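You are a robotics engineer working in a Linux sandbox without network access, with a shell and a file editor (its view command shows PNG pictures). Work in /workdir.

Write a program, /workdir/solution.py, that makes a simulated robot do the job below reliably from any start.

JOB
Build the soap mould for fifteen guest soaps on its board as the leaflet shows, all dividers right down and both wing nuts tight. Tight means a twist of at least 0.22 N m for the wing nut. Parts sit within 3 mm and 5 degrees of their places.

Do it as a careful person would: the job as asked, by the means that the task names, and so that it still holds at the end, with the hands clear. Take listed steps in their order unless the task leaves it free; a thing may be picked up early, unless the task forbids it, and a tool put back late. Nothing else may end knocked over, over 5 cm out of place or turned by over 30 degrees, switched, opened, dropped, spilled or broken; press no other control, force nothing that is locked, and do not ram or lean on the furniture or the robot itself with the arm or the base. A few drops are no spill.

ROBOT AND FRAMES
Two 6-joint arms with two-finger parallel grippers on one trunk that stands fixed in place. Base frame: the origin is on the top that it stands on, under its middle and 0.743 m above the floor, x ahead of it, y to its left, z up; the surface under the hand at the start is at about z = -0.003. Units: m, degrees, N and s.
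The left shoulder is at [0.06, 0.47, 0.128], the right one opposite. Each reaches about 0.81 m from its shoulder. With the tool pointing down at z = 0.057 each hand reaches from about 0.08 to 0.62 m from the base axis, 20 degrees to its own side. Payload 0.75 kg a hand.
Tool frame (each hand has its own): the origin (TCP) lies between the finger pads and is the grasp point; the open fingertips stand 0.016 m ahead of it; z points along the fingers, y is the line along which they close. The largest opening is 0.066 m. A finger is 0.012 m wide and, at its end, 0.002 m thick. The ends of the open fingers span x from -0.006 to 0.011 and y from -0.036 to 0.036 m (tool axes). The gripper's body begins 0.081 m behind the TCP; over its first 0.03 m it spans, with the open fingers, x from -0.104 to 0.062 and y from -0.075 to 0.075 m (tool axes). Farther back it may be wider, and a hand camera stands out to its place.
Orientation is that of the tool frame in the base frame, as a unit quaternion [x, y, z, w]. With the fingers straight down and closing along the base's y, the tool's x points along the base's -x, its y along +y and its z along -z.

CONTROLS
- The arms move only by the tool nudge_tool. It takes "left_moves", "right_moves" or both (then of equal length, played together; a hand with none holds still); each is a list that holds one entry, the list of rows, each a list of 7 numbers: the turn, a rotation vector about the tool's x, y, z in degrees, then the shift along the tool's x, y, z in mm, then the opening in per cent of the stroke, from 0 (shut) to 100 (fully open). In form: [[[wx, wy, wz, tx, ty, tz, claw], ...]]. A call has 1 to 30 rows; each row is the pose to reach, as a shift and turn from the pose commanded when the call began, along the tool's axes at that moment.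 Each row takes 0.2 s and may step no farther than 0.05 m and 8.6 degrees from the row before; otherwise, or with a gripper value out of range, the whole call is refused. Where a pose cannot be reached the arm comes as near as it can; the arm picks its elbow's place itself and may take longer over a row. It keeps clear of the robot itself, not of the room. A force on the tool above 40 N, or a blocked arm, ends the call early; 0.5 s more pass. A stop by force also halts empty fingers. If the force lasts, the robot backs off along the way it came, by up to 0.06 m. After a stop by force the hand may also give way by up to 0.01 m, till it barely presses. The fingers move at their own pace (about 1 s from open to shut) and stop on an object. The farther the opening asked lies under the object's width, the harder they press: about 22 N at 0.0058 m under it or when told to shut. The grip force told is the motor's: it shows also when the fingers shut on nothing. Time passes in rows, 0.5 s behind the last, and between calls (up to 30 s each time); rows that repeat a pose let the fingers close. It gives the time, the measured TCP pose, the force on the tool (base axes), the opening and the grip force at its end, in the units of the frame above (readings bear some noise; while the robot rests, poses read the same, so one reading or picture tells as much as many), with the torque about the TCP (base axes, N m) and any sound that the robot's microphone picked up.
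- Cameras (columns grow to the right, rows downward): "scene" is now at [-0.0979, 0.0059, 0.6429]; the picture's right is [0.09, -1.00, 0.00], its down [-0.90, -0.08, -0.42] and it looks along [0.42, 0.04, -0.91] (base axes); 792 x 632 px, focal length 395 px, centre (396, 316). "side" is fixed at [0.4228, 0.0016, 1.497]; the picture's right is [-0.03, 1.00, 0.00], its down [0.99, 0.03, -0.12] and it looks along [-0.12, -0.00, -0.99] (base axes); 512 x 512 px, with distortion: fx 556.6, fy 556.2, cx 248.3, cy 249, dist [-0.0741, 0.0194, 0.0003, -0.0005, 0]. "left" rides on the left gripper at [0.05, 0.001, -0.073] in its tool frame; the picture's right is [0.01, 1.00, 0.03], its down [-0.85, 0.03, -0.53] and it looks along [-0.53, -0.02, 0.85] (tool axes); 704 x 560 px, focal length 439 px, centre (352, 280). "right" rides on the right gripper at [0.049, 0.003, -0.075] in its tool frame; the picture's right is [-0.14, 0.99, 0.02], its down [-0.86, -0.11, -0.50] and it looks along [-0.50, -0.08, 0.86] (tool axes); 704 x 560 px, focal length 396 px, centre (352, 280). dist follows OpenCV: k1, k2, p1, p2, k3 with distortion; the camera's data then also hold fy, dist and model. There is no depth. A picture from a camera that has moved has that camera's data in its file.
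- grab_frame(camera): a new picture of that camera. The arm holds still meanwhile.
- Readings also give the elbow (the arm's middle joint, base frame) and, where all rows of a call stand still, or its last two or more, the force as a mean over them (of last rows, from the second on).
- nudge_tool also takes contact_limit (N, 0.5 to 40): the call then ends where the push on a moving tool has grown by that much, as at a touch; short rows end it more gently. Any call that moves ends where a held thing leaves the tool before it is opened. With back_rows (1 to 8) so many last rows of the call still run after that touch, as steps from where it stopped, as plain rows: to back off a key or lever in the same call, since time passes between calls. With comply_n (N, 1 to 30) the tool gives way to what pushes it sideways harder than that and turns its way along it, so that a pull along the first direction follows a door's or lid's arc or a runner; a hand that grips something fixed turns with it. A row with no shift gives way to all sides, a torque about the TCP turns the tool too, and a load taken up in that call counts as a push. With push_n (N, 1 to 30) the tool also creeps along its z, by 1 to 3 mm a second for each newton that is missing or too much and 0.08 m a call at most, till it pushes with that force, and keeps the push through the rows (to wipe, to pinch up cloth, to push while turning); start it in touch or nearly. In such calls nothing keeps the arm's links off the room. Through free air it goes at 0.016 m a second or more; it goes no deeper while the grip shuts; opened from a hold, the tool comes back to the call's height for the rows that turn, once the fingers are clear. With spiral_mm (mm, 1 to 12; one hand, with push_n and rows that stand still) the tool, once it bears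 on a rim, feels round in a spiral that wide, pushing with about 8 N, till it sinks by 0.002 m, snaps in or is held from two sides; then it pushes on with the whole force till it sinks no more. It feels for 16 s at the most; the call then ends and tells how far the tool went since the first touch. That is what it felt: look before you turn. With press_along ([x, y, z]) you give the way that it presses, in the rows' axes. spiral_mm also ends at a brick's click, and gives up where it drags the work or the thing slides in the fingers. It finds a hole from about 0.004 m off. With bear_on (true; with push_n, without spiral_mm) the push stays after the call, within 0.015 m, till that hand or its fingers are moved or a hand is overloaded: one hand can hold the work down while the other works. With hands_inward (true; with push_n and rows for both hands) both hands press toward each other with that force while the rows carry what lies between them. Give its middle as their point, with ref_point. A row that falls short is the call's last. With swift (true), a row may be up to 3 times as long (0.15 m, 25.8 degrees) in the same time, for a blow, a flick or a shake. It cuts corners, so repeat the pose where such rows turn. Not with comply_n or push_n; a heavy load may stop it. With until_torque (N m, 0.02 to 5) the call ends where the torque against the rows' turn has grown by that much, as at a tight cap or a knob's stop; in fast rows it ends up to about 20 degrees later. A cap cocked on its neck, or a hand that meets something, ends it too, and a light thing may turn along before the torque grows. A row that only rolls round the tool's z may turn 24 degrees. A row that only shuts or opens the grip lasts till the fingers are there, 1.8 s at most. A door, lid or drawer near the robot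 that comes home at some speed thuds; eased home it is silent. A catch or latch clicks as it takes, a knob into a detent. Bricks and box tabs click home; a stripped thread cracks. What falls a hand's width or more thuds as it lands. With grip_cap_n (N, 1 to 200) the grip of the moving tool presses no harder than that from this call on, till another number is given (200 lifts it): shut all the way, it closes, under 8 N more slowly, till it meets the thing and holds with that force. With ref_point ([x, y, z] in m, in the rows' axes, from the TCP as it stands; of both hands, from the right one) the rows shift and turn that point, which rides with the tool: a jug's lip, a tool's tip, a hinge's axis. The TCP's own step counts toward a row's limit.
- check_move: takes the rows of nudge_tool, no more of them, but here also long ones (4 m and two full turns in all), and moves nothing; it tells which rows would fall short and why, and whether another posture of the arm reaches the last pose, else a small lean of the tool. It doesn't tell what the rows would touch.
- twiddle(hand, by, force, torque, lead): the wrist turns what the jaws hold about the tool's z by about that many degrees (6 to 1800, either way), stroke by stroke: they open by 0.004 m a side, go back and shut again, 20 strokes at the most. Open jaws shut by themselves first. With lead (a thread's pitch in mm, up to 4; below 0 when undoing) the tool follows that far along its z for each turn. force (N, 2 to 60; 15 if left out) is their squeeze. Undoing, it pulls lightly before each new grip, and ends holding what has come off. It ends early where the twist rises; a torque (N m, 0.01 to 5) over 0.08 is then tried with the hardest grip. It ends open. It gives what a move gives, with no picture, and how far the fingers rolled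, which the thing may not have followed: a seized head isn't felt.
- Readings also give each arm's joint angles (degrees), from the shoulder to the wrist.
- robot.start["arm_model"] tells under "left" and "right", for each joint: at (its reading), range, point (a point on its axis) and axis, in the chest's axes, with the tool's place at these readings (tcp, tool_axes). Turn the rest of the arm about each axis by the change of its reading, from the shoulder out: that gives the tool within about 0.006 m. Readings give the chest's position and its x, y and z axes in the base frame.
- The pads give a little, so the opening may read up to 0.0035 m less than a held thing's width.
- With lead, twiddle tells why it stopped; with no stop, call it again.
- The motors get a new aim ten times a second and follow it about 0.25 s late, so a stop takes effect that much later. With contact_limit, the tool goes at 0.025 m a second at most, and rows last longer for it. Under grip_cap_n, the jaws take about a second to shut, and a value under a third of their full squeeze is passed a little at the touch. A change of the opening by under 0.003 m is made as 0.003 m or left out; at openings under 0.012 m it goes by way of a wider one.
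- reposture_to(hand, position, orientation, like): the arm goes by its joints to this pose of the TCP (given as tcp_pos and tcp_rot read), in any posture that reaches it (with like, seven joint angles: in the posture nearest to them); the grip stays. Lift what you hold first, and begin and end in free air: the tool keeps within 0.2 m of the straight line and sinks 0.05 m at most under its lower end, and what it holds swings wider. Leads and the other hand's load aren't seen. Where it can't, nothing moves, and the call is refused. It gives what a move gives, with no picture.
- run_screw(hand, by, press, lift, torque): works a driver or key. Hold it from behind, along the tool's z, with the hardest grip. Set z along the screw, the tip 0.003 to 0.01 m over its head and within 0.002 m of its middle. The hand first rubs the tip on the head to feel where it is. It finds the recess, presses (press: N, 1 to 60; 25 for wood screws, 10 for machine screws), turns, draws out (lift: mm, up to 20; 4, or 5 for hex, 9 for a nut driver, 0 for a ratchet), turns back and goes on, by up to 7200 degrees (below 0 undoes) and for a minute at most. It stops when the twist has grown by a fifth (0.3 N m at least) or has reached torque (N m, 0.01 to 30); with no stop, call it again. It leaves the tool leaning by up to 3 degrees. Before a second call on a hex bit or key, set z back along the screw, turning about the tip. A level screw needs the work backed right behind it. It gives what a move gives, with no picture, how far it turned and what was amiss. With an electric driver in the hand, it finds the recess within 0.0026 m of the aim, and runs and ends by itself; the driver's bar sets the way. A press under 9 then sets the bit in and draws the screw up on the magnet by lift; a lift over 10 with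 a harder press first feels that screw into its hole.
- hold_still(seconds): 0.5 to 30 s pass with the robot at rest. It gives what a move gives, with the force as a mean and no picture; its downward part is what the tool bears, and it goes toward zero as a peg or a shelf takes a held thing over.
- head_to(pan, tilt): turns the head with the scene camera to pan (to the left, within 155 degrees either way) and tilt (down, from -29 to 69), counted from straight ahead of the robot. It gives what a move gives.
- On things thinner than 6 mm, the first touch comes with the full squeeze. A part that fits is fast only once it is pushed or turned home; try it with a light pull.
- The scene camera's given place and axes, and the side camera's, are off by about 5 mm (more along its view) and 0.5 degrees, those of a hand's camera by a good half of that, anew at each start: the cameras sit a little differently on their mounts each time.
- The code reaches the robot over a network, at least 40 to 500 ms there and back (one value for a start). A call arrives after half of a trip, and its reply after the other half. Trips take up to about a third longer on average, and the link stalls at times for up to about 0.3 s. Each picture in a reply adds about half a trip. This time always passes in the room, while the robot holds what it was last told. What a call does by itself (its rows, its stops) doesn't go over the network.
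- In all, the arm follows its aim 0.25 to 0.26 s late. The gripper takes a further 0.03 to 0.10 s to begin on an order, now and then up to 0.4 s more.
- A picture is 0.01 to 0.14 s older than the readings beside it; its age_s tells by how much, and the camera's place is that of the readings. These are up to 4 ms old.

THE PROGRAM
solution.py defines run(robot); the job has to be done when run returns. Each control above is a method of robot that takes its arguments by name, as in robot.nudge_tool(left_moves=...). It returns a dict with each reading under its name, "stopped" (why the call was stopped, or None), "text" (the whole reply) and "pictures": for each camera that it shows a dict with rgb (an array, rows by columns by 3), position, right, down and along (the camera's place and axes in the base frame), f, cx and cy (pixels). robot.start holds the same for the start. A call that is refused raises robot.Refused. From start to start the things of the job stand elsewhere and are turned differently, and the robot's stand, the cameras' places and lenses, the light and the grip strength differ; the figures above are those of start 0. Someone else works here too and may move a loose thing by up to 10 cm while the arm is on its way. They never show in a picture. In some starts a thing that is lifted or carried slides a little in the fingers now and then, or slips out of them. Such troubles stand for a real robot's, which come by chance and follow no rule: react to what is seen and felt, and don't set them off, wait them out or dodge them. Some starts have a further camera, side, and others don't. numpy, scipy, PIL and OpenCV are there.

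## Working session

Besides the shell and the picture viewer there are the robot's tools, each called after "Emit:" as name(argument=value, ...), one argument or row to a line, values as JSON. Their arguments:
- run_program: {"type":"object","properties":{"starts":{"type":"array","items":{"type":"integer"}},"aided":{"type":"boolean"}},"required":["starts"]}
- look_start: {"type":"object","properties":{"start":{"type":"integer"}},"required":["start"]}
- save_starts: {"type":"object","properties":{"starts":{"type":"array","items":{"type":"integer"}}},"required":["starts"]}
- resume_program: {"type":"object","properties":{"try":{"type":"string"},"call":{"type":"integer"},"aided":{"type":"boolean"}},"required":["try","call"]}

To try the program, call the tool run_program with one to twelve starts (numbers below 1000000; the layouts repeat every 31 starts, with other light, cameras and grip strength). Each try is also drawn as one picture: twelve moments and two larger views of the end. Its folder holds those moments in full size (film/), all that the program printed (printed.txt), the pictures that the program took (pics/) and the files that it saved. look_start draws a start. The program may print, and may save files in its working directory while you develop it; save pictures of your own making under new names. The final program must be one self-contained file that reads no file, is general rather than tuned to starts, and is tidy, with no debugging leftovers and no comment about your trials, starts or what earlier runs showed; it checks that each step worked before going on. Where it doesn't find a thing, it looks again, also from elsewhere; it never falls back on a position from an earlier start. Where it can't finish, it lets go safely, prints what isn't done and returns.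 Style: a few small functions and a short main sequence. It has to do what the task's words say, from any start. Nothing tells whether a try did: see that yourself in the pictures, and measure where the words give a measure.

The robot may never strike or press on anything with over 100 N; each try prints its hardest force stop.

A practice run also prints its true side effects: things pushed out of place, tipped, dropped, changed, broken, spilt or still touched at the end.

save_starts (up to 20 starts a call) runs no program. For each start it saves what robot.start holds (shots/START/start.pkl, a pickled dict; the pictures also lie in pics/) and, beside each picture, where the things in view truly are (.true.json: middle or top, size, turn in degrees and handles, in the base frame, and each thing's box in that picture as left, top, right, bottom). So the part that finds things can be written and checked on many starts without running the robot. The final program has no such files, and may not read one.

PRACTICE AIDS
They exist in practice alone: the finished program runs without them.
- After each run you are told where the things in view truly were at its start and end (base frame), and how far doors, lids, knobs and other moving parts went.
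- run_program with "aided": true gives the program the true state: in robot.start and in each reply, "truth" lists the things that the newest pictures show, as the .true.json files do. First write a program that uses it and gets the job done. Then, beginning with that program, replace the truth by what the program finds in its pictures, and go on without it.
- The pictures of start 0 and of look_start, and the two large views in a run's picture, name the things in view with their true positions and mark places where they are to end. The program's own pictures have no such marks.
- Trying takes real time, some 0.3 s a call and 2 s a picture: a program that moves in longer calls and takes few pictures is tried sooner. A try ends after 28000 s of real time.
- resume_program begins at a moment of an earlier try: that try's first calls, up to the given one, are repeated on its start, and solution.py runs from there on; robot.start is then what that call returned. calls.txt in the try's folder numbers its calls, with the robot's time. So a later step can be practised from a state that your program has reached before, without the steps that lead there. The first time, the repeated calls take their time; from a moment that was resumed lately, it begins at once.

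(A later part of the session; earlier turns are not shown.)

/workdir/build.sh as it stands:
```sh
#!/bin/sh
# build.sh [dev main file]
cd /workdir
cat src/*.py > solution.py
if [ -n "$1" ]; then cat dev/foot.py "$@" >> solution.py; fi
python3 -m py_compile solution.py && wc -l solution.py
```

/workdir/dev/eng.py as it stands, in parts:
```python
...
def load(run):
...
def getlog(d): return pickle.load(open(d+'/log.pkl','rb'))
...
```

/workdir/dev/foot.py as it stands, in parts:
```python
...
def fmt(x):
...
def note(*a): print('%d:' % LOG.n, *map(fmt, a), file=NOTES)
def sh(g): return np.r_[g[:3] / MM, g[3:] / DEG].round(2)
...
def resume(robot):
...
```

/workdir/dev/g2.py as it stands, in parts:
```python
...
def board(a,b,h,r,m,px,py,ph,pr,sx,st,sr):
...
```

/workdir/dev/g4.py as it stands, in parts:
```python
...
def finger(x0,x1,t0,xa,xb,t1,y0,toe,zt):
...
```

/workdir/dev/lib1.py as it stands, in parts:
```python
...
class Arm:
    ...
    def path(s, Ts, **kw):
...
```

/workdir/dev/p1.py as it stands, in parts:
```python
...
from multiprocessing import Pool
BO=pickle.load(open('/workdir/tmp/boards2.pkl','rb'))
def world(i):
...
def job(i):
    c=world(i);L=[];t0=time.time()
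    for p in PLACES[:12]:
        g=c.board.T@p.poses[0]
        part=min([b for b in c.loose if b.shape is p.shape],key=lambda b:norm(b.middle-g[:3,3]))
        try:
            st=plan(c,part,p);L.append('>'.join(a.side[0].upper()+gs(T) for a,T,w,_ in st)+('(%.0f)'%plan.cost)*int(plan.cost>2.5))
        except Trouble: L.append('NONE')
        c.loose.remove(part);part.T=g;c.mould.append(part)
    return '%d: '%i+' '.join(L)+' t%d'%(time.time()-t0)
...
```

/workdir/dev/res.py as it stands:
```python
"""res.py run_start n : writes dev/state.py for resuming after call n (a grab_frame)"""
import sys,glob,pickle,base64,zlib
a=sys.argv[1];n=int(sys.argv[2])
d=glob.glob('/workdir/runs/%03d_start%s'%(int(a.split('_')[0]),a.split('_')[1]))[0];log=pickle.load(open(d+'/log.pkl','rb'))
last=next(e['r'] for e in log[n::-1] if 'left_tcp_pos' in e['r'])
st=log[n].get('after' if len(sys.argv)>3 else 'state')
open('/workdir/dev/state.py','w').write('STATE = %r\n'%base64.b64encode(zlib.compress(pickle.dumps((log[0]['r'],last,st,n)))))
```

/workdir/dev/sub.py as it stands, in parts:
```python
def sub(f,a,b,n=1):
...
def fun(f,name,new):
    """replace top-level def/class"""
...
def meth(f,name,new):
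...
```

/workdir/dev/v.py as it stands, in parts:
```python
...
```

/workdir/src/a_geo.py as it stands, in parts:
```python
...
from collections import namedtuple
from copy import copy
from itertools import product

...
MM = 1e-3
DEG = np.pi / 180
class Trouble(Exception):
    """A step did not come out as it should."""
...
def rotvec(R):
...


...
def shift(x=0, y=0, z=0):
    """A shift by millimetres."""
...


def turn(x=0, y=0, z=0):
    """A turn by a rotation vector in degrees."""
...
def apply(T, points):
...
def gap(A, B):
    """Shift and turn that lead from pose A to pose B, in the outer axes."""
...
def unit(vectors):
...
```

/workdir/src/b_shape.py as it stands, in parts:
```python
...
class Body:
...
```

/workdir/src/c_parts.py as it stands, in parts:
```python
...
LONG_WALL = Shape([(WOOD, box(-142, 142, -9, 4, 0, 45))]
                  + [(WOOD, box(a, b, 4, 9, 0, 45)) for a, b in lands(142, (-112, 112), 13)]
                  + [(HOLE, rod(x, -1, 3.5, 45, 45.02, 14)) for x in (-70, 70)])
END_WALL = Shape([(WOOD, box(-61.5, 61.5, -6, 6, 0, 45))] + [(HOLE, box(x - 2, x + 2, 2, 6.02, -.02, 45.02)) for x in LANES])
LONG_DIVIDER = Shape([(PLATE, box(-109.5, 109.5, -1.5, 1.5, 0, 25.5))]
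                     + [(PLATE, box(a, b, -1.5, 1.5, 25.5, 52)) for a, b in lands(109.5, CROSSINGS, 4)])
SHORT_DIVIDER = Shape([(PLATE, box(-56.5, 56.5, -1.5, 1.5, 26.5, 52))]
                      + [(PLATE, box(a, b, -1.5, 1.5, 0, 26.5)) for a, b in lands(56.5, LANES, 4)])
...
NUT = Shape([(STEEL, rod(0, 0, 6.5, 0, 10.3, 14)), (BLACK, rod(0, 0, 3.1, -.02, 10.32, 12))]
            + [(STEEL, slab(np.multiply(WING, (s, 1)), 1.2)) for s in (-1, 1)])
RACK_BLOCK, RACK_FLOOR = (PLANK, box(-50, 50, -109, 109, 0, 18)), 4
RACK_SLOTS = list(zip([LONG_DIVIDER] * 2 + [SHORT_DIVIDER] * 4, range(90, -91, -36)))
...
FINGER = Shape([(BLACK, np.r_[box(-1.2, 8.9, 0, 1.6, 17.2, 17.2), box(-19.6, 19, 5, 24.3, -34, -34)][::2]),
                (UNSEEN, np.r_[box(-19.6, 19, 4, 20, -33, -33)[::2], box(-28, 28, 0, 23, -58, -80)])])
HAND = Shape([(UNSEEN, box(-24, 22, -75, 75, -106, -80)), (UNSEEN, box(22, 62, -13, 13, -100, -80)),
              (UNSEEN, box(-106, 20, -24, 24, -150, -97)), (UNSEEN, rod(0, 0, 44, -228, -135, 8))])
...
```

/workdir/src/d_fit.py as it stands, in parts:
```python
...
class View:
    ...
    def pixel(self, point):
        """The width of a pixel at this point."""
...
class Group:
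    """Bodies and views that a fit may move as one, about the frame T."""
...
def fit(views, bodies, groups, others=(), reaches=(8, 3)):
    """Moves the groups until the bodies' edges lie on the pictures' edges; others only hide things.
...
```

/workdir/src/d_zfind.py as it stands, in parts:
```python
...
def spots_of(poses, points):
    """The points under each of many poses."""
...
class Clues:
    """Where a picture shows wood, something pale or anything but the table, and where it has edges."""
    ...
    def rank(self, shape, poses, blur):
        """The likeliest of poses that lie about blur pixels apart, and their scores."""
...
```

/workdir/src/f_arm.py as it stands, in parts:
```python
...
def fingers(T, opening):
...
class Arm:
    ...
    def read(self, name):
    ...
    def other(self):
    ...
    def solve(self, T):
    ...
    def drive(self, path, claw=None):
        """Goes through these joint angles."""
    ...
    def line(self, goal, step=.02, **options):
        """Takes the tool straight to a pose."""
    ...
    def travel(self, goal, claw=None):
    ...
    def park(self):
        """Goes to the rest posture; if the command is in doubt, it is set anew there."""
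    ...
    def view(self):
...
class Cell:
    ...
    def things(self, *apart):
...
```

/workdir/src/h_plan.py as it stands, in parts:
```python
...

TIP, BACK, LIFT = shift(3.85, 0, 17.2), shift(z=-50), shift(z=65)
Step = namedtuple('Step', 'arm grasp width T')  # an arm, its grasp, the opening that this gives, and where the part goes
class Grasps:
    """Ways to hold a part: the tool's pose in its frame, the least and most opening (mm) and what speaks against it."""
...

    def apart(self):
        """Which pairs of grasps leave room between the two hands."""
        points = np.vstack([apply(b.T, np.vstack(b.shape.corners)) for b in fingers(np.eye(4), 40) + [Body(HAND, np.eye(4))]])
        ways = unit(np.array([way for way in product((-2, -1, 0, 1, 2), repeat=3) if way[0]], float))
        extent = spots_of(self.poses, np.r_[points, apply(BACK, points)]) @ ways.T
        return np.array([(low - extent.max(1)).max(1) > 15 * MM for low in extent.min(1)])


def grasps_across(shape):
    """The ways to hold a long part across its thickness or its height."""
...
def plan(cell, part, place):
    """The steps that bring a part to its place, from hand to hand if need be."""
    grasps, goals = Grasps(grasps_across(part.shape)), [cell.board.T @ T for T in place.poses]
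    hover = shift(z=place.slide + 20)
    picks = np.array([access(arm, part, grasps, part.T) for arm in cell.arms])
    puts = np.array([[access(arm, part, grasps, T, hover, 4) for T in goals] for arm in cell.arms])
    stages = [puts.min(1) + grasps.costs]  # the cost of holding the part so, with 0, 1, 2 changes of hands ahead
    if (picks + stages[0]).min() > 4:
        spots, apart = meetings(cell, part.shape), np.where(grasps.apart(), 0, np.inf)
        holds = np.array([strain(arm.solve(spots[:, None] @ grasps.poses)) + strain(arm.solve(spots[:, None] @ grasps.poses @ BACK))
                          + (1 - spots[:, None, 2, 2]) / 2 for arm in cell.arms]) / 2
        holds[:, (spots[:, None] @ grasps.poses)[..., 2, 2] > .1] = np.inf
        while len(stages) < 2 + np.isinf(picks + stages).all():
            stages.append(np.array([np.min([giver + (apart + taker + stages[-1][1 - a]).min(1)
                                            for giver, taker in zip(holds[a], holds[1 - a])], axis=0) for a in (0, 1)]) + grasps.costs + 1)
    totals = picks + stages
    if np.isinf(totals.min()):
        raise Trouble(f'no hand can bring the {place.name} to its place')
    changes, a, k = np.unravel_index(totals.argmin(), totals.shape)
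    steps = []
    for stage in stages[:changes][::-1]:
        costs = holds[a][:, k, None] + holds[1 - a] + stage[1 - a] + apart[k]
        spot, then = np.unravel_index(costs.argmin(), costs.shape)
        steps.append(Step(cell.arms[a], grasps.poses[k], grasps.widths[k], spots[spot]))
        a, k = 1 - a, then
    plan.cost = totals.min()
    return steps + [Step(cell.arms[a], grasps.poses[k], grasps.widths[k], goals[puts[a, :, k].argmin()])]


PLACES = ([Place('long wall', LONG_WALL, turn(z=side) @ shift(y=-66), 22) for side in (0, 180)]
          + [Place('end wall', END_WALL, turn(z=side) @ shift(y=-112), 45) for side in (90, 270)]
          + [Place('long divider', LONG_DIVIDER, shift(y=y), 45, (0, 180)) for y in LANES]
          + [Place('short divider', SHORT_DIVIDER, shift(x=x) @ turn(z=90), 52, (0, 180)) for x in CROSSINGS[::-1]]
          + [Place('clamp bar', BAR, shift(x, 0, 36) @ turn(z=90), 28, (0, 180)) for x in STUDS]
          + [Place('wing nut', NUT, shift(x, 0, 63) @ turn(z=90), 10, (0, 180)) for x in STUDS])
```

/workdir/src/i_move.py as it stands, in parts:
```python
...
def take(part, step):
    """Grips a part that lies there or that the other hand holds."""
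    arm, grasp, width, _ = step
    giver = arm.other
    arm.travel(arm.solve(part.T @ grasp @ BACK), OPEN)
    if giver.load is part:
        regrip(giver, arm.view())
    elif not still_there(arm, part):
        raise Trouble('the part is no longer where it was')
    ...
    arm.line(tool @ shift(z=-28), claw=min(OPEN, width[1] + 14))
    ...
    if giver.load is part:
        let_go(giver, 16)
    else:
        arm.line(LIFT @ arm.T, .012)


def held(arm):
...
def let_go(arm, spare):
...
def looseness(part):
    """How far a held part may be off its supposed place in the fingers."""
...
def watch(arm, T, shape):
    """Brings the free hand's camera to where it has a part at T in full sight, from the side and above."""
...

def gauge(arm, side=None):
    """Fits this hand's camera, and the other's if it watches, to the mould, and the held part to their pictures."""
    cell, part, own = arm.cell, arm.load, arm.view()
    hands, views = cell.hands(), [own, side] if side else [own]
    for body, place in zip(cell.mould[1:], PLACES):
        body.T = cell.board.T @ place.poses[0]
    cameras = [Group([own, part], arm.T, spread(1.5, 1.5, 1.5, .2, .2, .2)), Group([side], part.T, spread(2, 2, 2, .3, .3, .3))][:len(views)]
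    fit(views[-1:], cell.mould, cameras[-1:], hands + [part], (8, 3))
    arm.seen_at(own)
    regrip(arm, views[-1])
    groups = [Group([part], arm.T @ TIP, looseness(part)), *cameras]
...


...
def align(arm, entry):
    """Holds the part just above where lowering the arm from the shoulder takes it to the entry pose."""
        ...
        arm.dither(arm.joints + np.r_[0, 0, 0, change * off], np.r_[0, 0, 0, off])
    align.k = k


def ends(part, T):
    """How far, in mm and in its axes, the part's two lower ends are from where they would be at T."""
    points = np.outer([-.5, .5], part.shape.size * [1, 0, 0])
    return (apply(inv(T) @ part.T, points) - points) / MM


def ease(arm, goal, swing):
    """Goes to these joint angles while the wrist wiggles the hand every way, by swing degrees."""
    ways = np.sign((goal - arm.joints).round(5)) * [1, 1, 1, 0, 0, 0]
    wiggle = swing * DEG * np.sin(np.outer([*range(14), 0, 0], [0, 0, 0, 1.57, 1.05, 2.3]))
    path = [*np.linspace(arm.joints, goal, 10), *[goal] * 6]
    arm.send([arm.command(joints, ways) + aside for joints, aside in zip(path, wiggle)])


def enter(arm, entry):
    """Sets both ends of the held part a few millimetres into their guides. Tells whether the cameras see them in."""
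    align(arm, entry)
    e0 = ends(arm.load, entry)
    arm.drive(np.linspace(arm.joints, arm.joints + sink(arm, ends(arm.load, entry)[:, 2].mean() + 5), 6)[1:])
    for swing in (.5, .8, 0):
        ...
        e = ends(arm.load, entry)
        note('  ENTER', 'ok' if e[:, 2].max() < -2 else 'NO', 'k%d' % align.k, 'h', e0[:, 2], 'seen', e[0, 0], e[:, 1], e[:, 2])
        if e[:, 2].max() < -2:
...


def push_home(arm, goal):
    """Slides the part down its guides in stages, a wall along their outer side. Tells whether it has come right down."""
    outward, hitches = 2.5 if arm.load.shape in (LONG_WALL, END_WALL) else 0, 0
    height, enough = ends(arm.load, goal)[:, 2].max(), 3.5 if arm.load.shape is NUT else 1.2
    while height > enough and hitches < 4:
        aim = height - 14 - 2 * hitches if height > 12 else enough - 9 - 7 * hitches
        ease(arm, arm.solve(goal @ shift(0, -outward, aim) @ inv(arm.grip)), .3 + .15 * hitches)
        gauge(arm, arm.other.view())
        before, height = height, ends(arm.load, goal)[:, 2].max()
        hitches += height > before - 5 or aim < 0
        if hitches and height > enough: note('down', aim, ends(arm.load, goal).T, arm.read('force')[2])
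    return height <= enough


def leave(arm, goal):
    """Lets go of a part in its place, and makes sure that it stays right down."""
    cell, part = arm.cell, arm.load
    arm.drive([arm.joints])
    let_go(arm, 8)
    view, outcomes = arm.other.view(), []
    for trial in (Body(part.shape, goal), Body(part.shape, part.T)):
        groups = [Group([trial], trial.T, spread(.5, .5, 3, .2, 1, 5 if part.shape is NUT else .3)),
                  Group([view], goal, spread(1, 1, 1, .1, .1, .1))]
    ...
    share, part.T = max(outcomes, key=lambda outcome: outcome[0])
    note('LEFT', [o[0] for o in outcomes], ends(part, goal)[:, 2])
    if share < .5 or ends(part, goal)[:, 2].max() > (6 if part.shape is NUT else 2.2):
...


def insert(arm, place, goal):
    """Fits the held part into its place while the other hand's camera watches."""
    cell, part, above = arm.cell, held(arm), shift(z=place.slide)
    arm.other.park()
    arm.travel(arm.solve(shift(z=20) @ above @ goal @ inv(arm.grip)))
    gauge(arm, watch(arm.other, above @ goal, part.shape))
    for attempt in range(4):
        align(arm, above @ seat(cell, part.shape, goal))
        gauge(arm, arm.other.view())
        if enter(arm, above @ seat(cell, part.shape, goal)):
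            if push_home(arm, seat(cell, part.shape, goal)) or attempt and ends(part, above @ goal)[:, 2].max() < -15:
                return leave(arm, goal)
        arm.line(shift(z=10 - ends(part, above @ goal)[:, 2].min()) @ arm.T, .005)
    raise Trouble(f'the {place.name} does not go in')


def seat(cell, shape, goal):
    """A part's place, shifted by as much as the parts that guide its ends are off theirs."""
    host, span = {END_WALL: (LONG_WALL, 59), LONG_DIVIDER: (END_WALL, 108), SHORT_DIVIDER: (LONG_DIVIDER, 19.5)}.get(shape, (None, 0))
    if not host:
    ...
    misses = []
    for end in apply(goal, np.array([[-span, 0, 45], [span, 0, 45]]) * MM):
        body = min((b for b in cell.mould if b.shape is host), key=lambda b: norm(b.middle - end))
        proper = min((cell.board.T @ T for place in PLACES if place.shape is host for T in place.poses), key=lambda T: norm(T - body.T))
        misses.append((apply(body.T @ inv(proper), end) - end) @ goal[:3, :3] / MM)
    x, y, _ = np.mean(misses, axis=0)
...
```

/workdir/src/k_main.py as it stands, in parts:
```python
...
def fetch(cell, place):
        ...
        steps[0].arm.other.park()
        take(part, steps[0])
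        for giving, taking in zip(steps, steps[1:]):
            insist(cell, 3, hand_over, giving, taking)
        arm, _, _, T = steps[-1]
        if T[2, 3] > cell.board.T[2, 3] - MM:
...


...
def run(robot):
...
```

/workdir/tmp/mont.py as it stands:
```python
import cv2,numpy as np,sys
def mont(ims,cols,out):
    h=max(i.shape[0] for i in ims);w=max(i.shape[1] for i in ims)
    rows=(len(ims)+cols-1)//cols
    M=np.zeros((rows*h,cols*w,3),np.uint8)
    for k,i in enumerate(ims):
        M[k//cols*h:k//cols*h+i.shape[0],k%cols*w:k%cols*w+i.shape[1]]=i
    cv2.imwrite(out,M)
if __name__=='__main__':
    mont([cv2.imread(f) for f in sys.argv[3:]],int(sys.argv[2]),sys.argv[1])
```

```bash
cd /workdir && cat > dev/m9.py <<'EOF'
def tr(): return [(t['name'][:8], t['centre'][2] * 1e3, t['tilt']) for t in LOG.truth if t['name'] in ('long divider', 'end wall', 'long wall')]
def main(robot):
    cell = resume(robot); arm = cell.arms[1]
    arm.other.view(); note(tr())
    arm.drive([arm.joints]); arm.other.view(); note(tr())
    let_go(arm, 8); arm.other.view(); note(tr())
    arm.line(shift(0, -90, 30) @ arm.T); arm.view()
    arm.line(shift(0, 150, 0) @ arm.T); arm.view()
EOF
python3 dev/res.py 30_33 371 && ./build.sh dev/state.py dev/m9.py; for s in 31 32 34 35 36 37; do echo "== $s"; grep -E "TROUBLE|LETDOWN|find|best_fit|wall [0-9]" runs/030_start$s/notes.txt | cut -c1-110; awk '/PLAN/{p=$3" "$4} /down/{d[p]++} /ENTER NO/{e[p]++} END{for(k in d) printf "down %s %d; ",k,d[k]; for(k in e) printf "NO %s %d; ",k,e[k]; print ""}' runs/030_start$s/notes.txt; done
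```

```text
1660 solution.py
== 31
673: TROUBLE fetch 1 no hand can get at the wing nut
681: best_fit .74
702: best_fit .73
910: TROUBLE fetch 1 no hand can get at the wing nut
925: TROUBLE fetch 2 the fingers did not close on the part 2.0
1168: wall 3392 cpu 265 clock 2767.2
down short divider 15; down long divider 2; NO clamp bar 1; NO end wall 2; NO long divider 1; 
== 32
111: TROUBLE fetch 1 stopped in row 7 (left hand): the held thing left the tool; the commanded pose is now the
117: best_fit .05
117: LETDOWN [285.3 325.3 9.9]
120: find .95 [290.3 291.2 -6.4] [.07 -1.00 .00]
240: TROUBLE insert 1 stopped in row 12 (right hand): the force on the tool passed its limit at 53 N (the read
300: TROUBLE insert 2 stopped in row 8 (right hand): the force on the tool passed its limit at 60 N (the readi
1064: best_fit .73
1288: best_fit .74
1313: TROUBLE insert 1 the part is not seen in the fingers
1334: TROUBLE insert 2 the part is not seen in the fingers
1343: TROUBLE insert 3 the part is not seen in the fingers
1343: TROUBLE fetch 1 the part is not seen in the fingers
1356: best_fit .44
1356: LETDOWN [280.0 280.0 4.5]
1360: find .99 [281.8 249.3 -7.5] [-.63 -.63 -.45]
1391: TROUBLE fetch 2 stopped in row 9 (left hand): the held thing left the tool; the commanded pose is now th
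1397: best_fit .42
1397: LETDOWN [364.1 410.8 -6.5]
1400: find .98 [336.9 392.7 -7.0] [-.67 -.74 .00]
1412: TROUBLE fetch 3 stopped in row 7 (left hand): the held thing left the tool; the commanded pose is now th
1448: TROUBLE fetch 4 stopped in row 3 (left hand): the held thing left the tool; the commanded pose is now th
1457: best_fit 0
1457: TROUBLE fetch 5 the part is no longer where it was
1460: best_fit 0
1460: LETDOWN [342.7 365.3 -2.3]
1463: find .87 [430.2 311.3 -2.1] [.00 .00 1.0]
1467: best_fit .74
1675: wall 4366 cpu 392 clock 3850.0
down long wall 7; down short divider 8; NO long wall 1; NO long divider 1; 
== 34
198: best_fit .70
625: TROUBLE insert 1 stopped in row 12 (right hand): the force on the tool passed its limit at 40 N (the read
685: best_fit 0
685: TROUBLE fetch 1 the part is no longer where it was
689: best_fit 0
689: LETDOWN [320.9 461.3 8.7]
692: find 1.0 [301.9 371.6 9.8] [.00 .00 1.0]
764: best_fit .70
1031: best_fit .66
1240: wall 3411 cpu 270 clock 2785.1
down short divider 5; down clamp bar 2; down long divider 7; NO wing nut 1; NO clamp bar 4; NO end wall 1; NO long divider 1; 
== 35
644: best_fit .75
697: best_fit .69
699: best_fit .61
950: TROUBLE fetch 1 stopped in row 26 (left hand): the held thing left the tool; the commanded pose is now th
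957: best_fit 0
957: LETDOWN [193.0 140.0 109.4]
961: find .97 [164.4 8.2 13.3] [-.82 .36 -.45]
992: TROUBLE fetch 2 stopped in row 4 (left hand): the held thing left the tool; the commanded pose is now the
999: best_fit .23
999: LETDOWN [213.3 164.4 15.5]
1002: find .93 [164.5 163.9 14.0] [-1.00 .07 .00]
1015: TROUBLE fetch 3 stopped in row 3 (left hand): the held thing left the tool; the commanded pose is now th
1495: wall 3859 cpu 347 clock 2980.5
down short divider 15; NO long wall 1; NO short divider 1; NO end wall 4; NO long divider 2; 
== 36
187: TROUBLE insert 1 the left arm has no free way
415: TROUBLE insert 1 the part has not stayed down in its place
419: TROUBLE insert 2 the part is no longer in the hand
420: TROUBLE insert 3 the part is no longer in the hand
420: TROUBLE fetch 1 the part is no longer in the hand
1050: best_fit .71
1259: wall 3515 cpu 284 clock 2826.8
down short divider 15; NO wing nut 1; NO clamp bar 1; NO long divider 2; 
== 37
4: find .73 [476.8 -116.6 8.9] [.00 .00 1.0]
668: best_fit .69
858: best_fit .66
1145: TROUBLE fetch 1 stopped in row 9 (left hand): the held thing left the tool; the commanded pose is now th
1161: TROUBLE fetch 2 stopped in row 4 (left hand): the held thing left the tool; the commanded pose is now th
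1386: wall 3425 cpu 265 clock 2908.4
down short divider 5; down end wall 1; down long divider 4; NO end wall 1; NO long divider 1; 
```

Emit:
resume_program(
  try="030_start33",
  call=371,
  aided=true,
)

```text
start 33: the program ran to its end; ended at 995 s after 10 calls; force stops 0; side effects: none; picture: runs/031_start33/film.png
truly, at the start (base frame, m): long wall middle [0.389, 0.291, 0.014], turned -18.0 degrees; end wall middle [0.435, 0.091, 0.014], turned 130.0 degrees; long wall middle [0.438, 0.379, 0.014], turned -5.0 degrees; end wall middle [0.449, -0.057, 0.014], turned 14.0 degrees; long divider middle [0.317, -0.122, 0.022], turned -2.0 degrees; long divider middle [0.316, -0.158, 0.022], turned -2.0 degrees; short divider middle [0.315, -0.194, 0.022], turned -2.0 degrees; short divider middle [0.314, -0.23, 0.022], turned -2.0 degrees; short divider middle [0.313, -0.266, 0.022], turned -2.0 degrees; short divider middle [0.312, -0.302, 0.022], turned -2.0 degrees; clamp bar middle [0.405, 0.426, 0.002], turned -91.0 degrees; clamp bar middle [0.437, 0.547, 0.002], turned -5.0 degrees; wing nut middle [0.196, 0.5, -0.001], turned 35.0 degrees; wing nut middle [0.181, 0.554, -0.001], turned -29.0 degrees; leaflet middle [0.638, 0.092, 0.125], turned -91.0 degrees; cornflower jar middle [0.64, -0.301, 0.048], turned -124.0 degrees
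truly, at the end (base frame, m): long wall middle [0.365, 0.102, 0.03], turned -92.0 degrees; end wall middle [0.301, 0.216, 0.03], turned -2.0 degrees; long wall middle [0.232, 0.106, 0.03], turned 88.0 degrees; end wall middle [0.296, -0.008, 0.03], turned 179.0 degrees; long divider middle [0.318, 0.104, 0.034], turned -91.0 degrees; long divider middle [0.279, 0.105, 0.052], turned 89.0 degrees; short divider middle [0.315, -0.194, 0.022], turned -2.0 degrees; short divider middle [0.314, -0.23, 0.022], turned -2.0 degrees; short divider middle [0.313, -0.266, 0.022], turned -2.0 degrees; short divider middle [0.312, -0.302, 0.022], turned -2.0 degrees; clamp bar middle [0.405, 0.426, 0.002], turned -91.0 degrees; clamp bar middle [0.437, 0.547, 0.002], turned -5.0 degrees; wing nut middle [0.196, 0.5, -0.001], turned 35.0 degrees; wing nut middle [0.181, 0.554, -0.001], turned -29.0 degrees; leaflet middle [0.638, 0.092, 0.125], turned -91.0 degrees
```

```bash
cd /workdir && cat runs/031_start33/notes.txt; cd dev; S=.9 C=2 python3 v.py 31_33 377- 381-
```

```text
372: [[long wal 30.0 0] [end wall 30.0 0] [long wal 30.0 0] [end wall 30.0 0] [long div 34.0 0] [long div 52.0 2]]
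374: [[long wal 30.0 0] [end wall 30.0 0] [long wal 30.0 0] [end wall 30.0 0] [long div 34.0 0] [long div 52.0 2]]
377: [[long wal 30.0 0] [end wall 30.0 0] [long wal 30.0 0] [end wall 30.0 0] [long div 34.0 0] [long div 52.0 2]]
381: wall 21 cpu 1 clock 994.0
```

View /workdir/tmp/m.png

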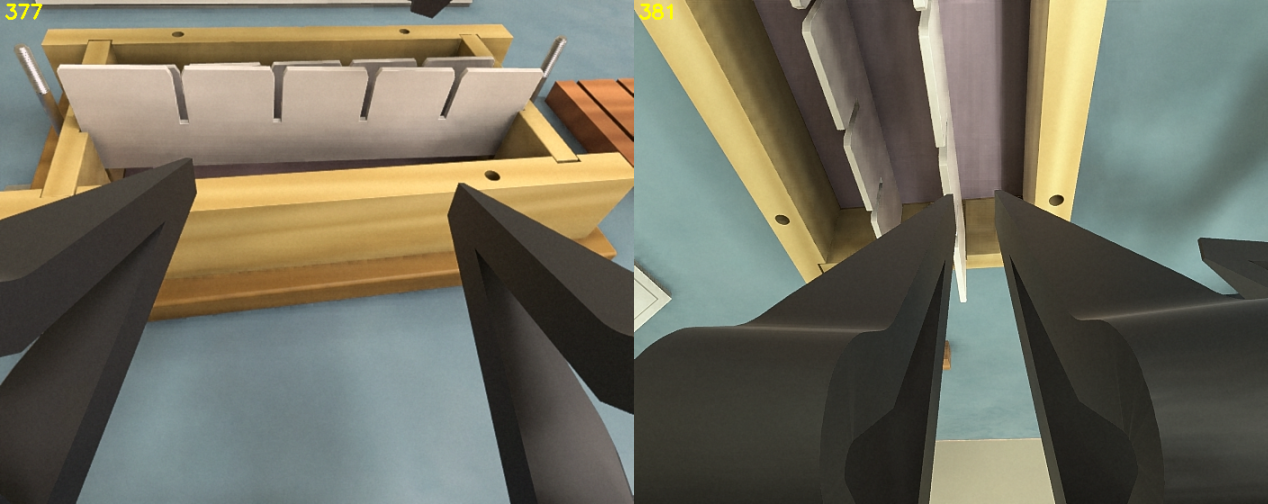

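```bash
cd /workdir/dev; cat > lag.py <<'EOF'
"""lag.py run...: per insertion heights after each push, Fz"""
from eng import *
for a in sys.argv[1:]:
    d=glob.glob('/workdir/runs/%03d_start%s'%(int(a.split('_')[0]),a.split('_')[1]))[0];log=getlog(d);L={}
    for n in range(1,len(log)-1):
        if log[n]['name']!='grab_frame' or log[n+1]['name']=='grab_frame' or 'after' not in log[n]: continue
        st=log[n]['after'];k=len(st['mould'])-1
        if k not in eval(os.environ.get('K','range(4,10)')): continue
        ld=[x['load'] for x in st['arms'] if x['load'] is not None]
        if not ld: continue
        T=st['loose'][ld[0]][1];g=min(st['mould'][0][1]@np.array(PLACES[k].poses),key=lambda G:norm(G-T));r=inv(g)@T
        if r[2,3]/MM<PLACES[k].slide-1: L.setdefault(k,[]).append('%.0f%s'%(r[2,3]/MM,'(%.0f)'%(rotvec(r)[1]/DEG)*int(abs(rotvec(r)[1])>1.5*DEG)))
    print(a,' | '.join(' '.join(v) for v in L.values()))
EOF
python3 lag.py 30_3{1,2,4,5,6,7}; K='range(4)' python3 lag.py 30_3{1,2,3}
```

```text
30_31 42 30 20 11 4 -0 | 43 41 31 21 13 4 0 | 45 42 29 18(-2) 7(-2) 0 | 46 45 34 24 17 10 -0 | 45 34 28 21 20 12 5 -0 | 49 40 33 27 23 23 12 0
30_32 43 32 20 9 0 | 43 40 34 26 17 8 0 | 46 34 23 9(2) 1 1 | 49 33 30 22 11 -0 | 45 42 30 18 5 -0 | 48 35 25 15 4 -0
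30_34 42 39 34 29 22 16 11 6 0 | 43 38 27 18 9 0 | 46 34 23(-2) 19 11(-2) 7 -0 | 47 44 32 22 12 -0 | 47 33 21 9 -0 | 49 40 31 24 17 11 0
30_35 43 42 35 27 17 6 0 | 42 38 27 18 7 0 | 47 45 36 26 25 25 25 49 34 24 17 9 -1 | 47 32 23 15 6 -0 | 48 36 25 12 1 | 49 41 34 27 25 25 25 25 50 46 40 38(2) 30 24 16 7 -0
30_36 43 41 34 29 23 17 10 0 | 43 38 26 15 3 0 | 48 35 29 25 25 25 25 44 28(2) 26 25(-3) 25(-3) 26 48 44 33 26 23 15 6 -0 | 48 37 26 16 5 -0 | 47 36 29 24 18 10 -0 | 48 37 27 17 7 0
30_37 43 41 31 21 13 9 0 | 42 36 24 10 0 | 47 39 30 23 14(2) 8 1 | 45 43 32 21 11 -1 | 47 42 32 22 13 2 0 | 48 33 22 11 -0
30_31 16 -1 | 18 5 0 | 42 42(-3) 39(-2) 27 12 -1 | 42 22(4) 13 -0
30_32 17 1 -0 | 21 17 3 1 1 1 1 19 5 1 18 6 0 1 18 5 -0 | 41 28 14 0 | 38 23 8 0
30_33 19 5 0 | 18 6 -1 | 38 25 11 -0 | 38 25 12 -0
```

```bash
cd /workdir; for s in 35 36 31; do echo == $s; grep -E "down" runs/030_start$s/notes.txt | cut -c1-80 | sed 's/down //;s/\[\[/[/;s/\]\]/]/' | paste - - | head -8; done; echo; sed -n 8,32p runs/030_start32/notes.txt | grep -E "down|LEFT|regrip" | cut -c1-90; grep -B7 -A1 "^625: STOP" runs/030_start34/notes.txt | cut -c1-100;  grep -B4 "^415: TROU" runs/030_start36/notes.txt | cut -c1-100
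```

```text
== 35
538: 33.4 [.09 .08] [.31 .27] [44.0 45.0] 3.5	541: 29.0 [.54 .54] [2.2 2.4] [35.7 35.8] 12.2
544: 19.8 [-.49 -.49] [1.6 2.1] [25.8 26.3] 5.5	547: 10.3 [.07 .06] [1.8 3.0] [24.6 25.4] 15.4
550: 7.4 [.66 .65] [2.2 3.2] [24.1 25.6] 22.6	553: 5.6 [.64 .61] [2.5 3.5] [23.7 25.7] 19.5
736: 13.1 [-.86 -.86] [-2.6 -2.7] [24.9 25.0] 22.5	739: 9.0 [-.97 -.97] [-2.7 -3.2] [25.0 24.9] 24.9
742: 7.0 [-1.1 -1.1] [-2.5 -3.5] [24.9 24.8] 26.2	745: 4.9 [-1.0 -1.0] [-2.8 -3.7] [24.9 25.0] 30.0
788: 25.9 [-5.2 -5.3] [-.91 -1.0] [39.8 35.3] 10.5	791: 23.8 [-4.0 -4.0] [.61 -.80] [30.7 29.9] 13.1
794: 14.7 [-3.8 -3.8] [-.10 -.35] [24.4 23.9] 14.0	797: 8.4 [-3.1 -3.1] [-.38 -.04] [14.8 16.6] 9.7
800: .62 [-3.2 -3.2] [-.14 .16] [6.8 7.2] 12.8	
== 36
368: 14.7 [.05 .05] [-4.3 -4.5] [25.4 24.8] 13.3	371: 9.4 [-.19 -.19] [-4.6 -4.7] [25.4 24.9] 18.6
374: 7.4 [-.18 -.18] [-4.9 -4.7] [25.3 25.0] 20.9	377: 5.3 [-.16 -.16] [-5.4 -4.7] [25.2 25.0] 21.3
402: 16.2 [-.67 -.71] [-4.5 -2.7] [24.4 26.9] .50	405: 10.9 [-.45 -.58] [-3.1 -4.1] [22.0 27.3] 15.5
408: 9.3 [-1.2 -1.3] [-3.7 -4.6] [22.5 27.5] 21.7	411: 7.5 [-.23 -.24] [-4.1 -4.0] [26.7 25.3] 10.5
415: TROUBLE insert 1 the part has not stayed in its place	461: 34.2 [-.35 -.36] [.35 -.39] [44.2 44.2] 1.0
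464: 28.2 [-.35 -.35] [1.7 1.8] [33.5 33.1] 5.7	467: 17.5 [-.17 -.17] [2.6 2.5] [26.0 25.3] 12.0
470: 10.0 [-1.3 -1.3] [.94 2.2] [23.3 21.9] 13.2	473: 5.3 [-1.9 -1.9] [.37 .79] [15.9 14.5] 13.9
476: -2.1 [-2.0 -2.1] [.34 .56] [6.2 5.1] 10.6	
== 31
274: -1.7 [1.3 1.3] [-.24 .49] [2.7 4.4] 4.7	329: -.62 [-.38 -.39] [.11 -.50] [4.5 3.3] 9.0
371: 31.5 [.25 .24] [.73 -.03] [41.4 42.6] .20	374: 26.6 [.71 .71] [-.45 -.01] [28.5 29.3] 10.8
377: 13.3 [1.3 1.2] [.12 .30] [15.8 19.3] 10.0	380: 3.3 [1.5 1.4] [.35 1.1] [5.6 8.7] 9.6
429: 32.4 [.14 .14] [.89 .09] [44.8 44.9] 9.5	432: 28.9 [-.26 -.26] [-.38 -.14] [33.8 33.6] 12.2
435: 17.8 [-.21 -.21] [-.42 -.20] [24.4 24.3] 11.2	438: 8.4 [.17 .17] [-.50 -.61] [17.1 16.4] 8.9
441: 1.1 [.09 .09] [-.68 -.86] [9.9 10.1] 6.7	496: 7.0 [-1.3 -1.3] [-.42 -1.8] [21.0 19.8] 13.8
499: 5.0 [-.85 -.85] [-.40 -.68] [12.2 12.6] 10.1	502: -3.4 [.24 .22] [-.85 1.1] [4.6 4.6] 8.4
554: 13.0 [-.57 -.59] [-2.2 -1.4] [24.3 22.4] 17.1	557: 8.3 [-.63 -.65] [-2.0 -1.2] [23.6 21.7] 20.0

184: down -7.8 [[-.44 -.45] [1.3 -.14] [-.45 1.5]] 13.9
187: down -14.8 [[-.55 -.56] [1.2 -.17] [-.14 1.2]] 17.3
190: regrip [.94 .93] [-.89 -.13 -3.9 .08 -2.6 .37]
190: down -21.8 [[-.48 -.49] [.81 -.12] [.15 1.4]] 17.7
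193: regrip [.94 .94] [-.51 .05 -8.7 .15 -3.0 .24]
193: down -28.8 [[-.56 -.56] [.17 -.22] [.63 1.7]] 18.1
239: down -7.8 [[-.48 -.49] [.85 -.13] [-.04 1.4]] 15.3
296: down -7.8 [[-.15 -.16] [1.9 .13] [-.85 1.6]] 14.7
299: down -14.8 [[-.34 -.35] [1.5 -.19] [-.28 1.5]] 16.4
312: regrip [.85 .93] [-.65 -1.4 8.1 .88 -.08 .48]
367: LEFT [.98 .98] [-.20 -.94]
544:   ENTER ok k0 h [6.4 5.8] seen .74 [-.08 -.74] [-3.7 -2.8]
566: LEFT [.83 .90] [.03 .35]
567: DONE short divider
571: PLAN clamp bar [[left .00 30] [right -.03 30]] 
615:   ENTER NO k2 h [7.0 7.7] seen .35 [-.31 -.08] [-.72 -.39]
618:   ENTER ok k2 h [7.0 7.7] seen -.24 [-1.2 -1.2] [-6.5 -5.8]
624: down -7.8 [[-.42 -.49] [-.83 .59] [-1.8 2.8]] 17.6
625: STOPPED stopped in row 12 (right hand): the force on the tool passed its limit at 40 N (the rea
625: TROUBLE insert 1 stopped in row 12 (right hand): the force on the tool passed its limit at 40 N
408: regrip [.86 .86] [1.4 -1.2 .81 .62 3.2 .43]
408: down 9.3 [[-1.2 -1.3] [-3.7 -4.6] [22.5 27.5]] 21.7
411: down 7.5 [[-.23 -.24] [-4.1 -4.0] [26.7 25.3]] 10.5
415: LEFT [.09 .87] [26.0 25.8]
415: TROUBLE insert 1 the part has not stayed down in its place
```

```bash
cd /workdir/dev; grep -E "^(7[4-9][0-9]):" ../runs/030_start35/notes.txt | grep -v down | cut -c1-100; S=.75 C=3 python3 v.py 30_35 787+ 30_32 1312+ 1313+
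```

```text
772: regrip [.65 .65] [-1.9 -.13 3.5 2.7 -.35 -.70]
779: regrip [.61 .62] [-.14 -1.6 -4.2 -1.4 -1.2 -.15]
779:   ENTER NO k3 h [7.1 5.3] seen .38 [.12 .23] [.90 3.4]
782: regrip [.70 .69] [-.61 .79 -1.3 1.5 -.42 .20]
782:   ENTER ok k3 h [7.1 5.3] seen -2.3 [-.17 .76] [-6.8 -5.4]
```

View /workdir/tmp/m.png

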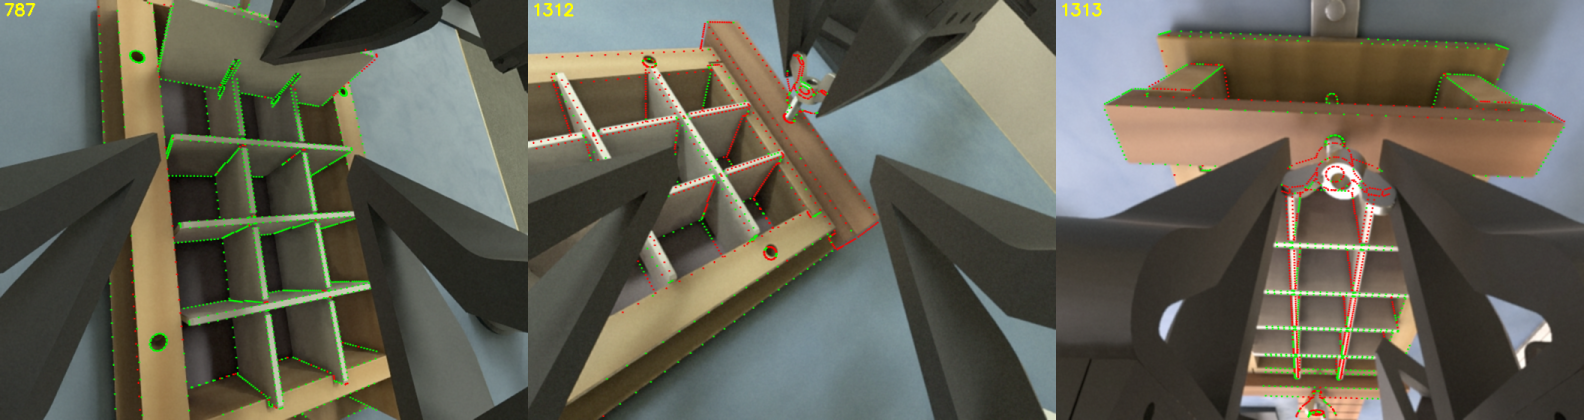

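```bash
cd /workdir && cat > /tmp/e.py <<'EOF'
import sys; sys.path.insert(0,'/workdir/dev')
from sub import *
sub('c_parts','RACK_BLOCK, RACK_FLOOR =','WALLS, DIVIDERS = (LONG_WALL, END_WALL), (LONG_DIVIDER, SHORT_DIVIDER)\nRACK_BLOCK, RACK_FLOOR =')
fun('i_move','ends','')
fun('h_plan','Place','''
def ends(part, T):
    """How far, in mm and in its axes, the part's two lower ends are from where they would be at T."""
    points = np.outer([-.5, .5], part.shape.size * [1, 0, 0])
    return (apply(inv(T) @ part.T, points) - points) / MM


class Place:
    """Where a part belongs on the board, and over how many millimetres it slides into that place."""

    def __init__(self, name, shape, T, slide, flips=(0,)):
        self.name, self.shape, self.slide = name, shape, slide
        self.poses = [T @ turn(z=flip) for flip in flips]

    def guides(self, part, goal):
        """Whether the part already stands well in the guides that lead to this goal."""
        off = ends(part, goal)
        return abs(off[:, :2]).max() < 7 and off[:, 2].max() < max(self.slide - 9, self.slide / 2)
''')
sub('h_plan','''    grasps, goals = Grasps(grasps_across(part.shape)), [cell.board.T @ T for T in place.poses]
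    hover = shift(z=place.slide + 20)
''','''    grasps, hover = Grasps(grasps_across(part.shape)), shift(z=place.slide + 20)
    begun = [T for T in cell.board.T @ place.poses if place.guides(part, T)]
    goals = begun or cell.board.T @ place.poses
''')
sub('h_plan','''    stages = [puts.min(1) + grasps.costs]  # the cost of holding the part so, with 0, 1, 2 changes of hands ahead
    if (picks + stages[0]).min() > 4:''','''    askew = ((grasps.poses @ shift(3, 0, 9))[:, 0, 3] / (9 * MM)) ** 2 * (part.shape in DIVIDERS)  # they have to be pressed in
    stages = [puts.min(1) + grasps.costs + askew]  # the cost of holding the part so, with 0, 1, 2 changes of hands ahead
    if (picks + stages[0]).min() > 4 and not begun:''')
sub('i_move','''        let_go(giver, 16)
    else:
        arm.line(LIFT @ arm.T, .012)
''','''        let_go(giver, 16)
''')
sub('k_main','''        take(part, steps[0])
''','''        take(part, steps[0])
        if not place.guides(part, steps[-1].T):
            steps[0].arm.line(LIFT @ steps[0].arm.T, .012)
''')
fun('i_move','push_home','''
def push_home(arm, goal):
    """Presses the part down its guides in stages, a wall along their outer side, as far as it goes.

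    A divider fits tightly, so the command runs ahead by as much as the arm has given way.
    At a hitch the part is relieved and shaken straight.
    """
    part, hitches, relaxed = arm.load, 0, arm.lead
    outward, enough = 2.5 * (part.shape in WALLS), 2.5 if part.shape is NUT else .9
    height = ends(part, goal)[:, 2].mean()
    while height > enough + .5 * min(hitches, 3) and hitches < 6 and abs(part.T[2, 0]) < 7 * DEG:
        target = arm.solve(goal @ shift(0, -outward, height - 11 if height > 9 else -5) @ inv(arm.grip))
        ease(arm, target, .3 + .1 * hitches)
        arm.lead = arm.lead + .8 * (target - arm.joints) * (part.shape in DIVIDERS)
        gauge(arm, arm.other.view())
        before, height = height, ends(part, goal)[:, 2].mean()
        hitches += height > before - 2
        push_home.L.append('%.0f/%.0f' % (height, arm.read('force')[2]) + fmt(ends(part, goal).mean(0)[:2]) * int(height > before - 2))
        if height > enough and arm.read('force')[2] > (15 if height > before - 2 else 24):
            arm.lead = relaxed
            ease(arm, arm.solve(goal @ shift(z=height + 1) @ inv(arm.grip)), .6)
''')
sub('i_move','''def leave(arm, goal):''','''def leave(arm, part, goal):''')
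sub('i_move','''    cell, part = arm.cell, arm.load
    arm.drive([arm.joints])
''','''    cell, arm.load, arm.lead = arm.cell, None, np.zeros(6)
    arm.drive([arm.joints])
''')
sub('i_move',"note('LEFT', [o[0] for o in outcomes], ends(part, goal)[:, 2])","note('LEFT', *push_home.L, share, ends(part, goal)[:, 2])")
fun('i_move','insert','''
def insert(arm, place, goal):
    """Fits the held part into its place while the other hand's camera watches."""
    cell, part, above = arm.cell, held(arm), shift(z=place.slide)
    arm.other.park()
    push_home.L = []
    if not place.guides(part, goal):
        arm.travel(arm.solve(shift(z=20) @ above @ goal @ inv(arm.grip)))
    gauge(arm, watch(arm.other, above @ goal, part.shape))
    for _ in range(4):
        if place.guides(part, goal) or enter(arm, above @ goal):
            with suppress(Trouble):
                push_home(arm, goal)
            if place.guides(part, goal):
                return leave(arm, part, goal)
            arm.lead = np.zeros(6)
        arm.line(shift(z=10 - ends(held(arm), above @ goal)[:, 2].min()) @ arm.T, .005)
    raise Trouble(f'the {place.name} does not go in')
''')
sub('i_move','cell, part, above = arm.cell, held(arm), shift','part, above = held(arm), shift')
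sub('i_move','''def enter(arm, entry):
    """Sets both ends of the held part a few millimetres into their guides. Tells whether the cameras see them in."""
    align(arm, entry)
    e0 = ends(arm.load, entry)
''','''def enter(arm, mouth):
    """Sets both ends of the held part a few millimetres into their guides. Tells whether the cameras see them in."""
    align(arm, seat(arm.cell, arm.load.shape, mouth))
    gauge(arm, arm.other.view())
    entry = seat(arm.cell, arm.load.shape, mouth)
    align(arm, entry)
''')
sub('i_move',"""note('  ENTER', 'ok' if e[:, 2].max() < -2 else 'NO', 'k%d' % align.k, 'h', e0[:, 2], 'seen', e[0, 0], e[:, 1], e[:, 2])""","""if e[:, 2].max() > -2: push_home.L.append('no' if swing else 'NO' + fmt([e[0, 0], e[:, 1], e[:, 2]]))""")
sub('i_move',"    align.k = k\n","")
sub('i_move','[[-span, 0, 45], [span, 0, 45]]','[[-span, 0, 0], [span, 0, 0]]')
sub('i_move','misses.append((apply(body.T @ inv(proper), end) - end) @ goal[:3, :3] / MM)','misses.append(np.clip((apply(body.T @ inv(proper), end) - end) @ goal[:3, :3] / MM, -1.3, 1.3))')
sub('a_geo','from copy import copy\n','from contextlib import suppress\nfrom copy import copy\n')
fun('i_move','regrip','''
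def slips(part, scale):
    """The ways in which a held part may have slid and turned in the fingers."""
    if part.shape is NUT:
        slides, turns = product(range(-4, 5), repeat=2), product(range(-14, 15, 7), range(-21, 22, 7), range(-14, 15, 7))
    else:
        slides = product(range(-10, 11), range(-7, 11))
        turns = [(0, angle, 0) for angle in np.arange(-15, 15.1, 1.5 * MM / part.shape.radius / DEG)]
    slides = np.array([shift(1.5 * scale * x, 0, 1.5 * scale * z) for x, z in slides])
    return (slides[:, None] @ [turn(*np.multiply(angles, scale)) for angles in turns]).reshape(-1, 4, 4)


def regrip(arm, view):
    """Finds out from a picture how the part sits in the fingers, even if it has slid."""
    part, pads, hands = arm.load, arm.T @ PADS, arm.cell.hands()
    clues, outcomes = Clues(view, hands), []
    for scale in (0, 1, 2.5):
        trial = Body(part.shape, part.T)
        if scale:
            poses = pads @ slips(part, scale) @ inv(pads) @ part.T
            trial.T = clues.rank(part.shape, poses, scale * min(2 * MM, part.shape.radius / 20) / view.pixel(part.middle))[0][0]
        share, _ = fit([view], [trial], [Group([trial], pads, looseness(part))], arm.cell.things(part) + hands, (8, 4, 2))
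        outcomes.append((share[0], trial.T))
        share, T = max(outcomes, key=lambda outcome: outcome[0])
        if scale and share > .65:
            break
    g = sh(gap(np.eye(4), inv(pads) @ T @ inv(part.T) @ pads))
    if abs(g).max() > 5 or share < .6: note('regrip', [o[0] for o in outcomes], g)
    if share < .45:
        raise Trouble('the part is not seen in the fingers')
    part.T, arm.grip = T, inv(arm.T) @ T
''')
sub('i_move','regrip(arm, views[-1])','regrip(arm, own if part.shape is NUT else side)')
sub('i_move','''def gauge(arm, side=None):
    """Fits this hand's camera, and the other's if it watches, to the mould, and the held part to their pictures."""''','''def gauge(arm, side):
    """Fits this hand's camera and the view from the side to the mould, and the held part to both pictures."""''')
sub('i_move','[own, side] if side else [own]','[own, side]')
sub('i_move','.3, .3, .3))][:len(views)]','.3, .3, .3))]')
sub('h_plan','TIP, BACK, LIFT = shift(3.85, 0, 17.2), ','TIP, PADS, BACK, LIFT = shift(3.85, 0, 17.2), shift(2, 0, 9), ')
sub('h_plan','grasps.poses @ shift(3, 0, 9)','grasps.poses @ PADS')
EOF
python3 /tmp/e.py && ./build.sh && cd dev && sed -i 's/^BO=pickle/Arm.allowed=lambda s,j: norm(forward(0,j)[:2,3])>.14\nBO=pickle/' p1.py && sed -i 's/    for p in PLACES\[:12\]:/    for j,p in enumerate(PLACES[:12]):/; s/^            st=plan(c,part,p);/            if j not in eval(os.environ.get("K","range(12)")): raise KeyError\n            st=plan(c,part,p);/; s/^        except Trouble: L.append/        except KeyError: pass\n        except Trouble: L.append/' p1.py && K='range(4,10)' python3 p1.py 0 1 2 3 5 7 9 12 14 17 20 25
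```

```text
1619 solution.py
0: R0/0 R0/0 R0/-15 R0/0 R0/0 R0/0 t13
1: R0/0 R0/0 R0/-15 R0/0 R0/0 R0/0 t13
2: R0/-30 R0/15 R30/-45>L-30/15(15) R30/-45>L-30/15(15) R-10/-30 R0/0 t38
3: R0/0 R0/0 R0/-15 R0/0 R0/0 R0/0 t13
5: R0/0 R0/0 R0/0 R0/0 R0/0 R0/0 t11
7: R0/-15 R0/-15 R30/-45>L-30/15(15) R30/-45>L-30/15(15) R0/-15 R0/0 t37
9: R0/0 R0/0 R0/0 R0/0 R0/0 R0/0 t9
12: R0/-15 R0/0 R-10/-30(3) R0/-15 R0/0 R0/0 t11
14: R0/0 R0/0 R0/-15 R0/0 R0/0 R0/0 t11
17: R0/0 R0/0 R0/0 R0/0 R0/0 R0/0 t13
20: R0/0 R0/0 R-10/-30 R0/0 R0/0 R0/0 t14
25: R0/0 R0/0 R0/-15 R0/0 R0/0 R0/0 t13
```

```bash
cd /workdir && cat > /tmp/e.py <<'EOF'
import sys; sys.path.insert(0,'/workdir/dev')
from sub import *
meth('h_plan','apart','''
    def apart(self):
        """Which pairs of grasps leave room between the two hands, also while one of them draws back."""
        solids = [np.vstack([apply(finger.T, corners) for finger in fingers(np.eye(4), 40)]) for corners in FINGER.corners]
        ways = unit(np.array([way for way in product((-2, -1, 0, 1, 2), repeat=3) if 2 in np.abs(way)], float))
        extents = [spots_of(self.poses, np.r_[corners, apply(BACK, corners)]) @ ways.T for corners in solids + HAND.corners]
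        lows, highs = (np.float32([extreme(extent, axis=1) for extent in extents]) for extreme in (np.min, np.max))
        return np.array([(low[:, None, None] - highs).max(3).min((0, 1)) > 13 * MM for low in np.swapaxes(lows, 0, 1)])
''')
EOF
python3 /tmp/e.py && ./build.sh && cd dev && K='[6,7,10,11]' python3 p1.py 2 7 3 5
```

```text
1620 solution.py
2: R40/-45>L10/15(4) R40/-45>L10/15(4) L0/0 L0/0 t10
7: R40/-45>L10/15(4) R40/-45>L10/15(4) L0/-30 L0/0 t10
3: R0/-15 R0/0 L-22/30>R0/-30(3) L0/0 t10
5: R0/0 R0/0 L-22/30>R0/-30(3) L0/0 t10
```

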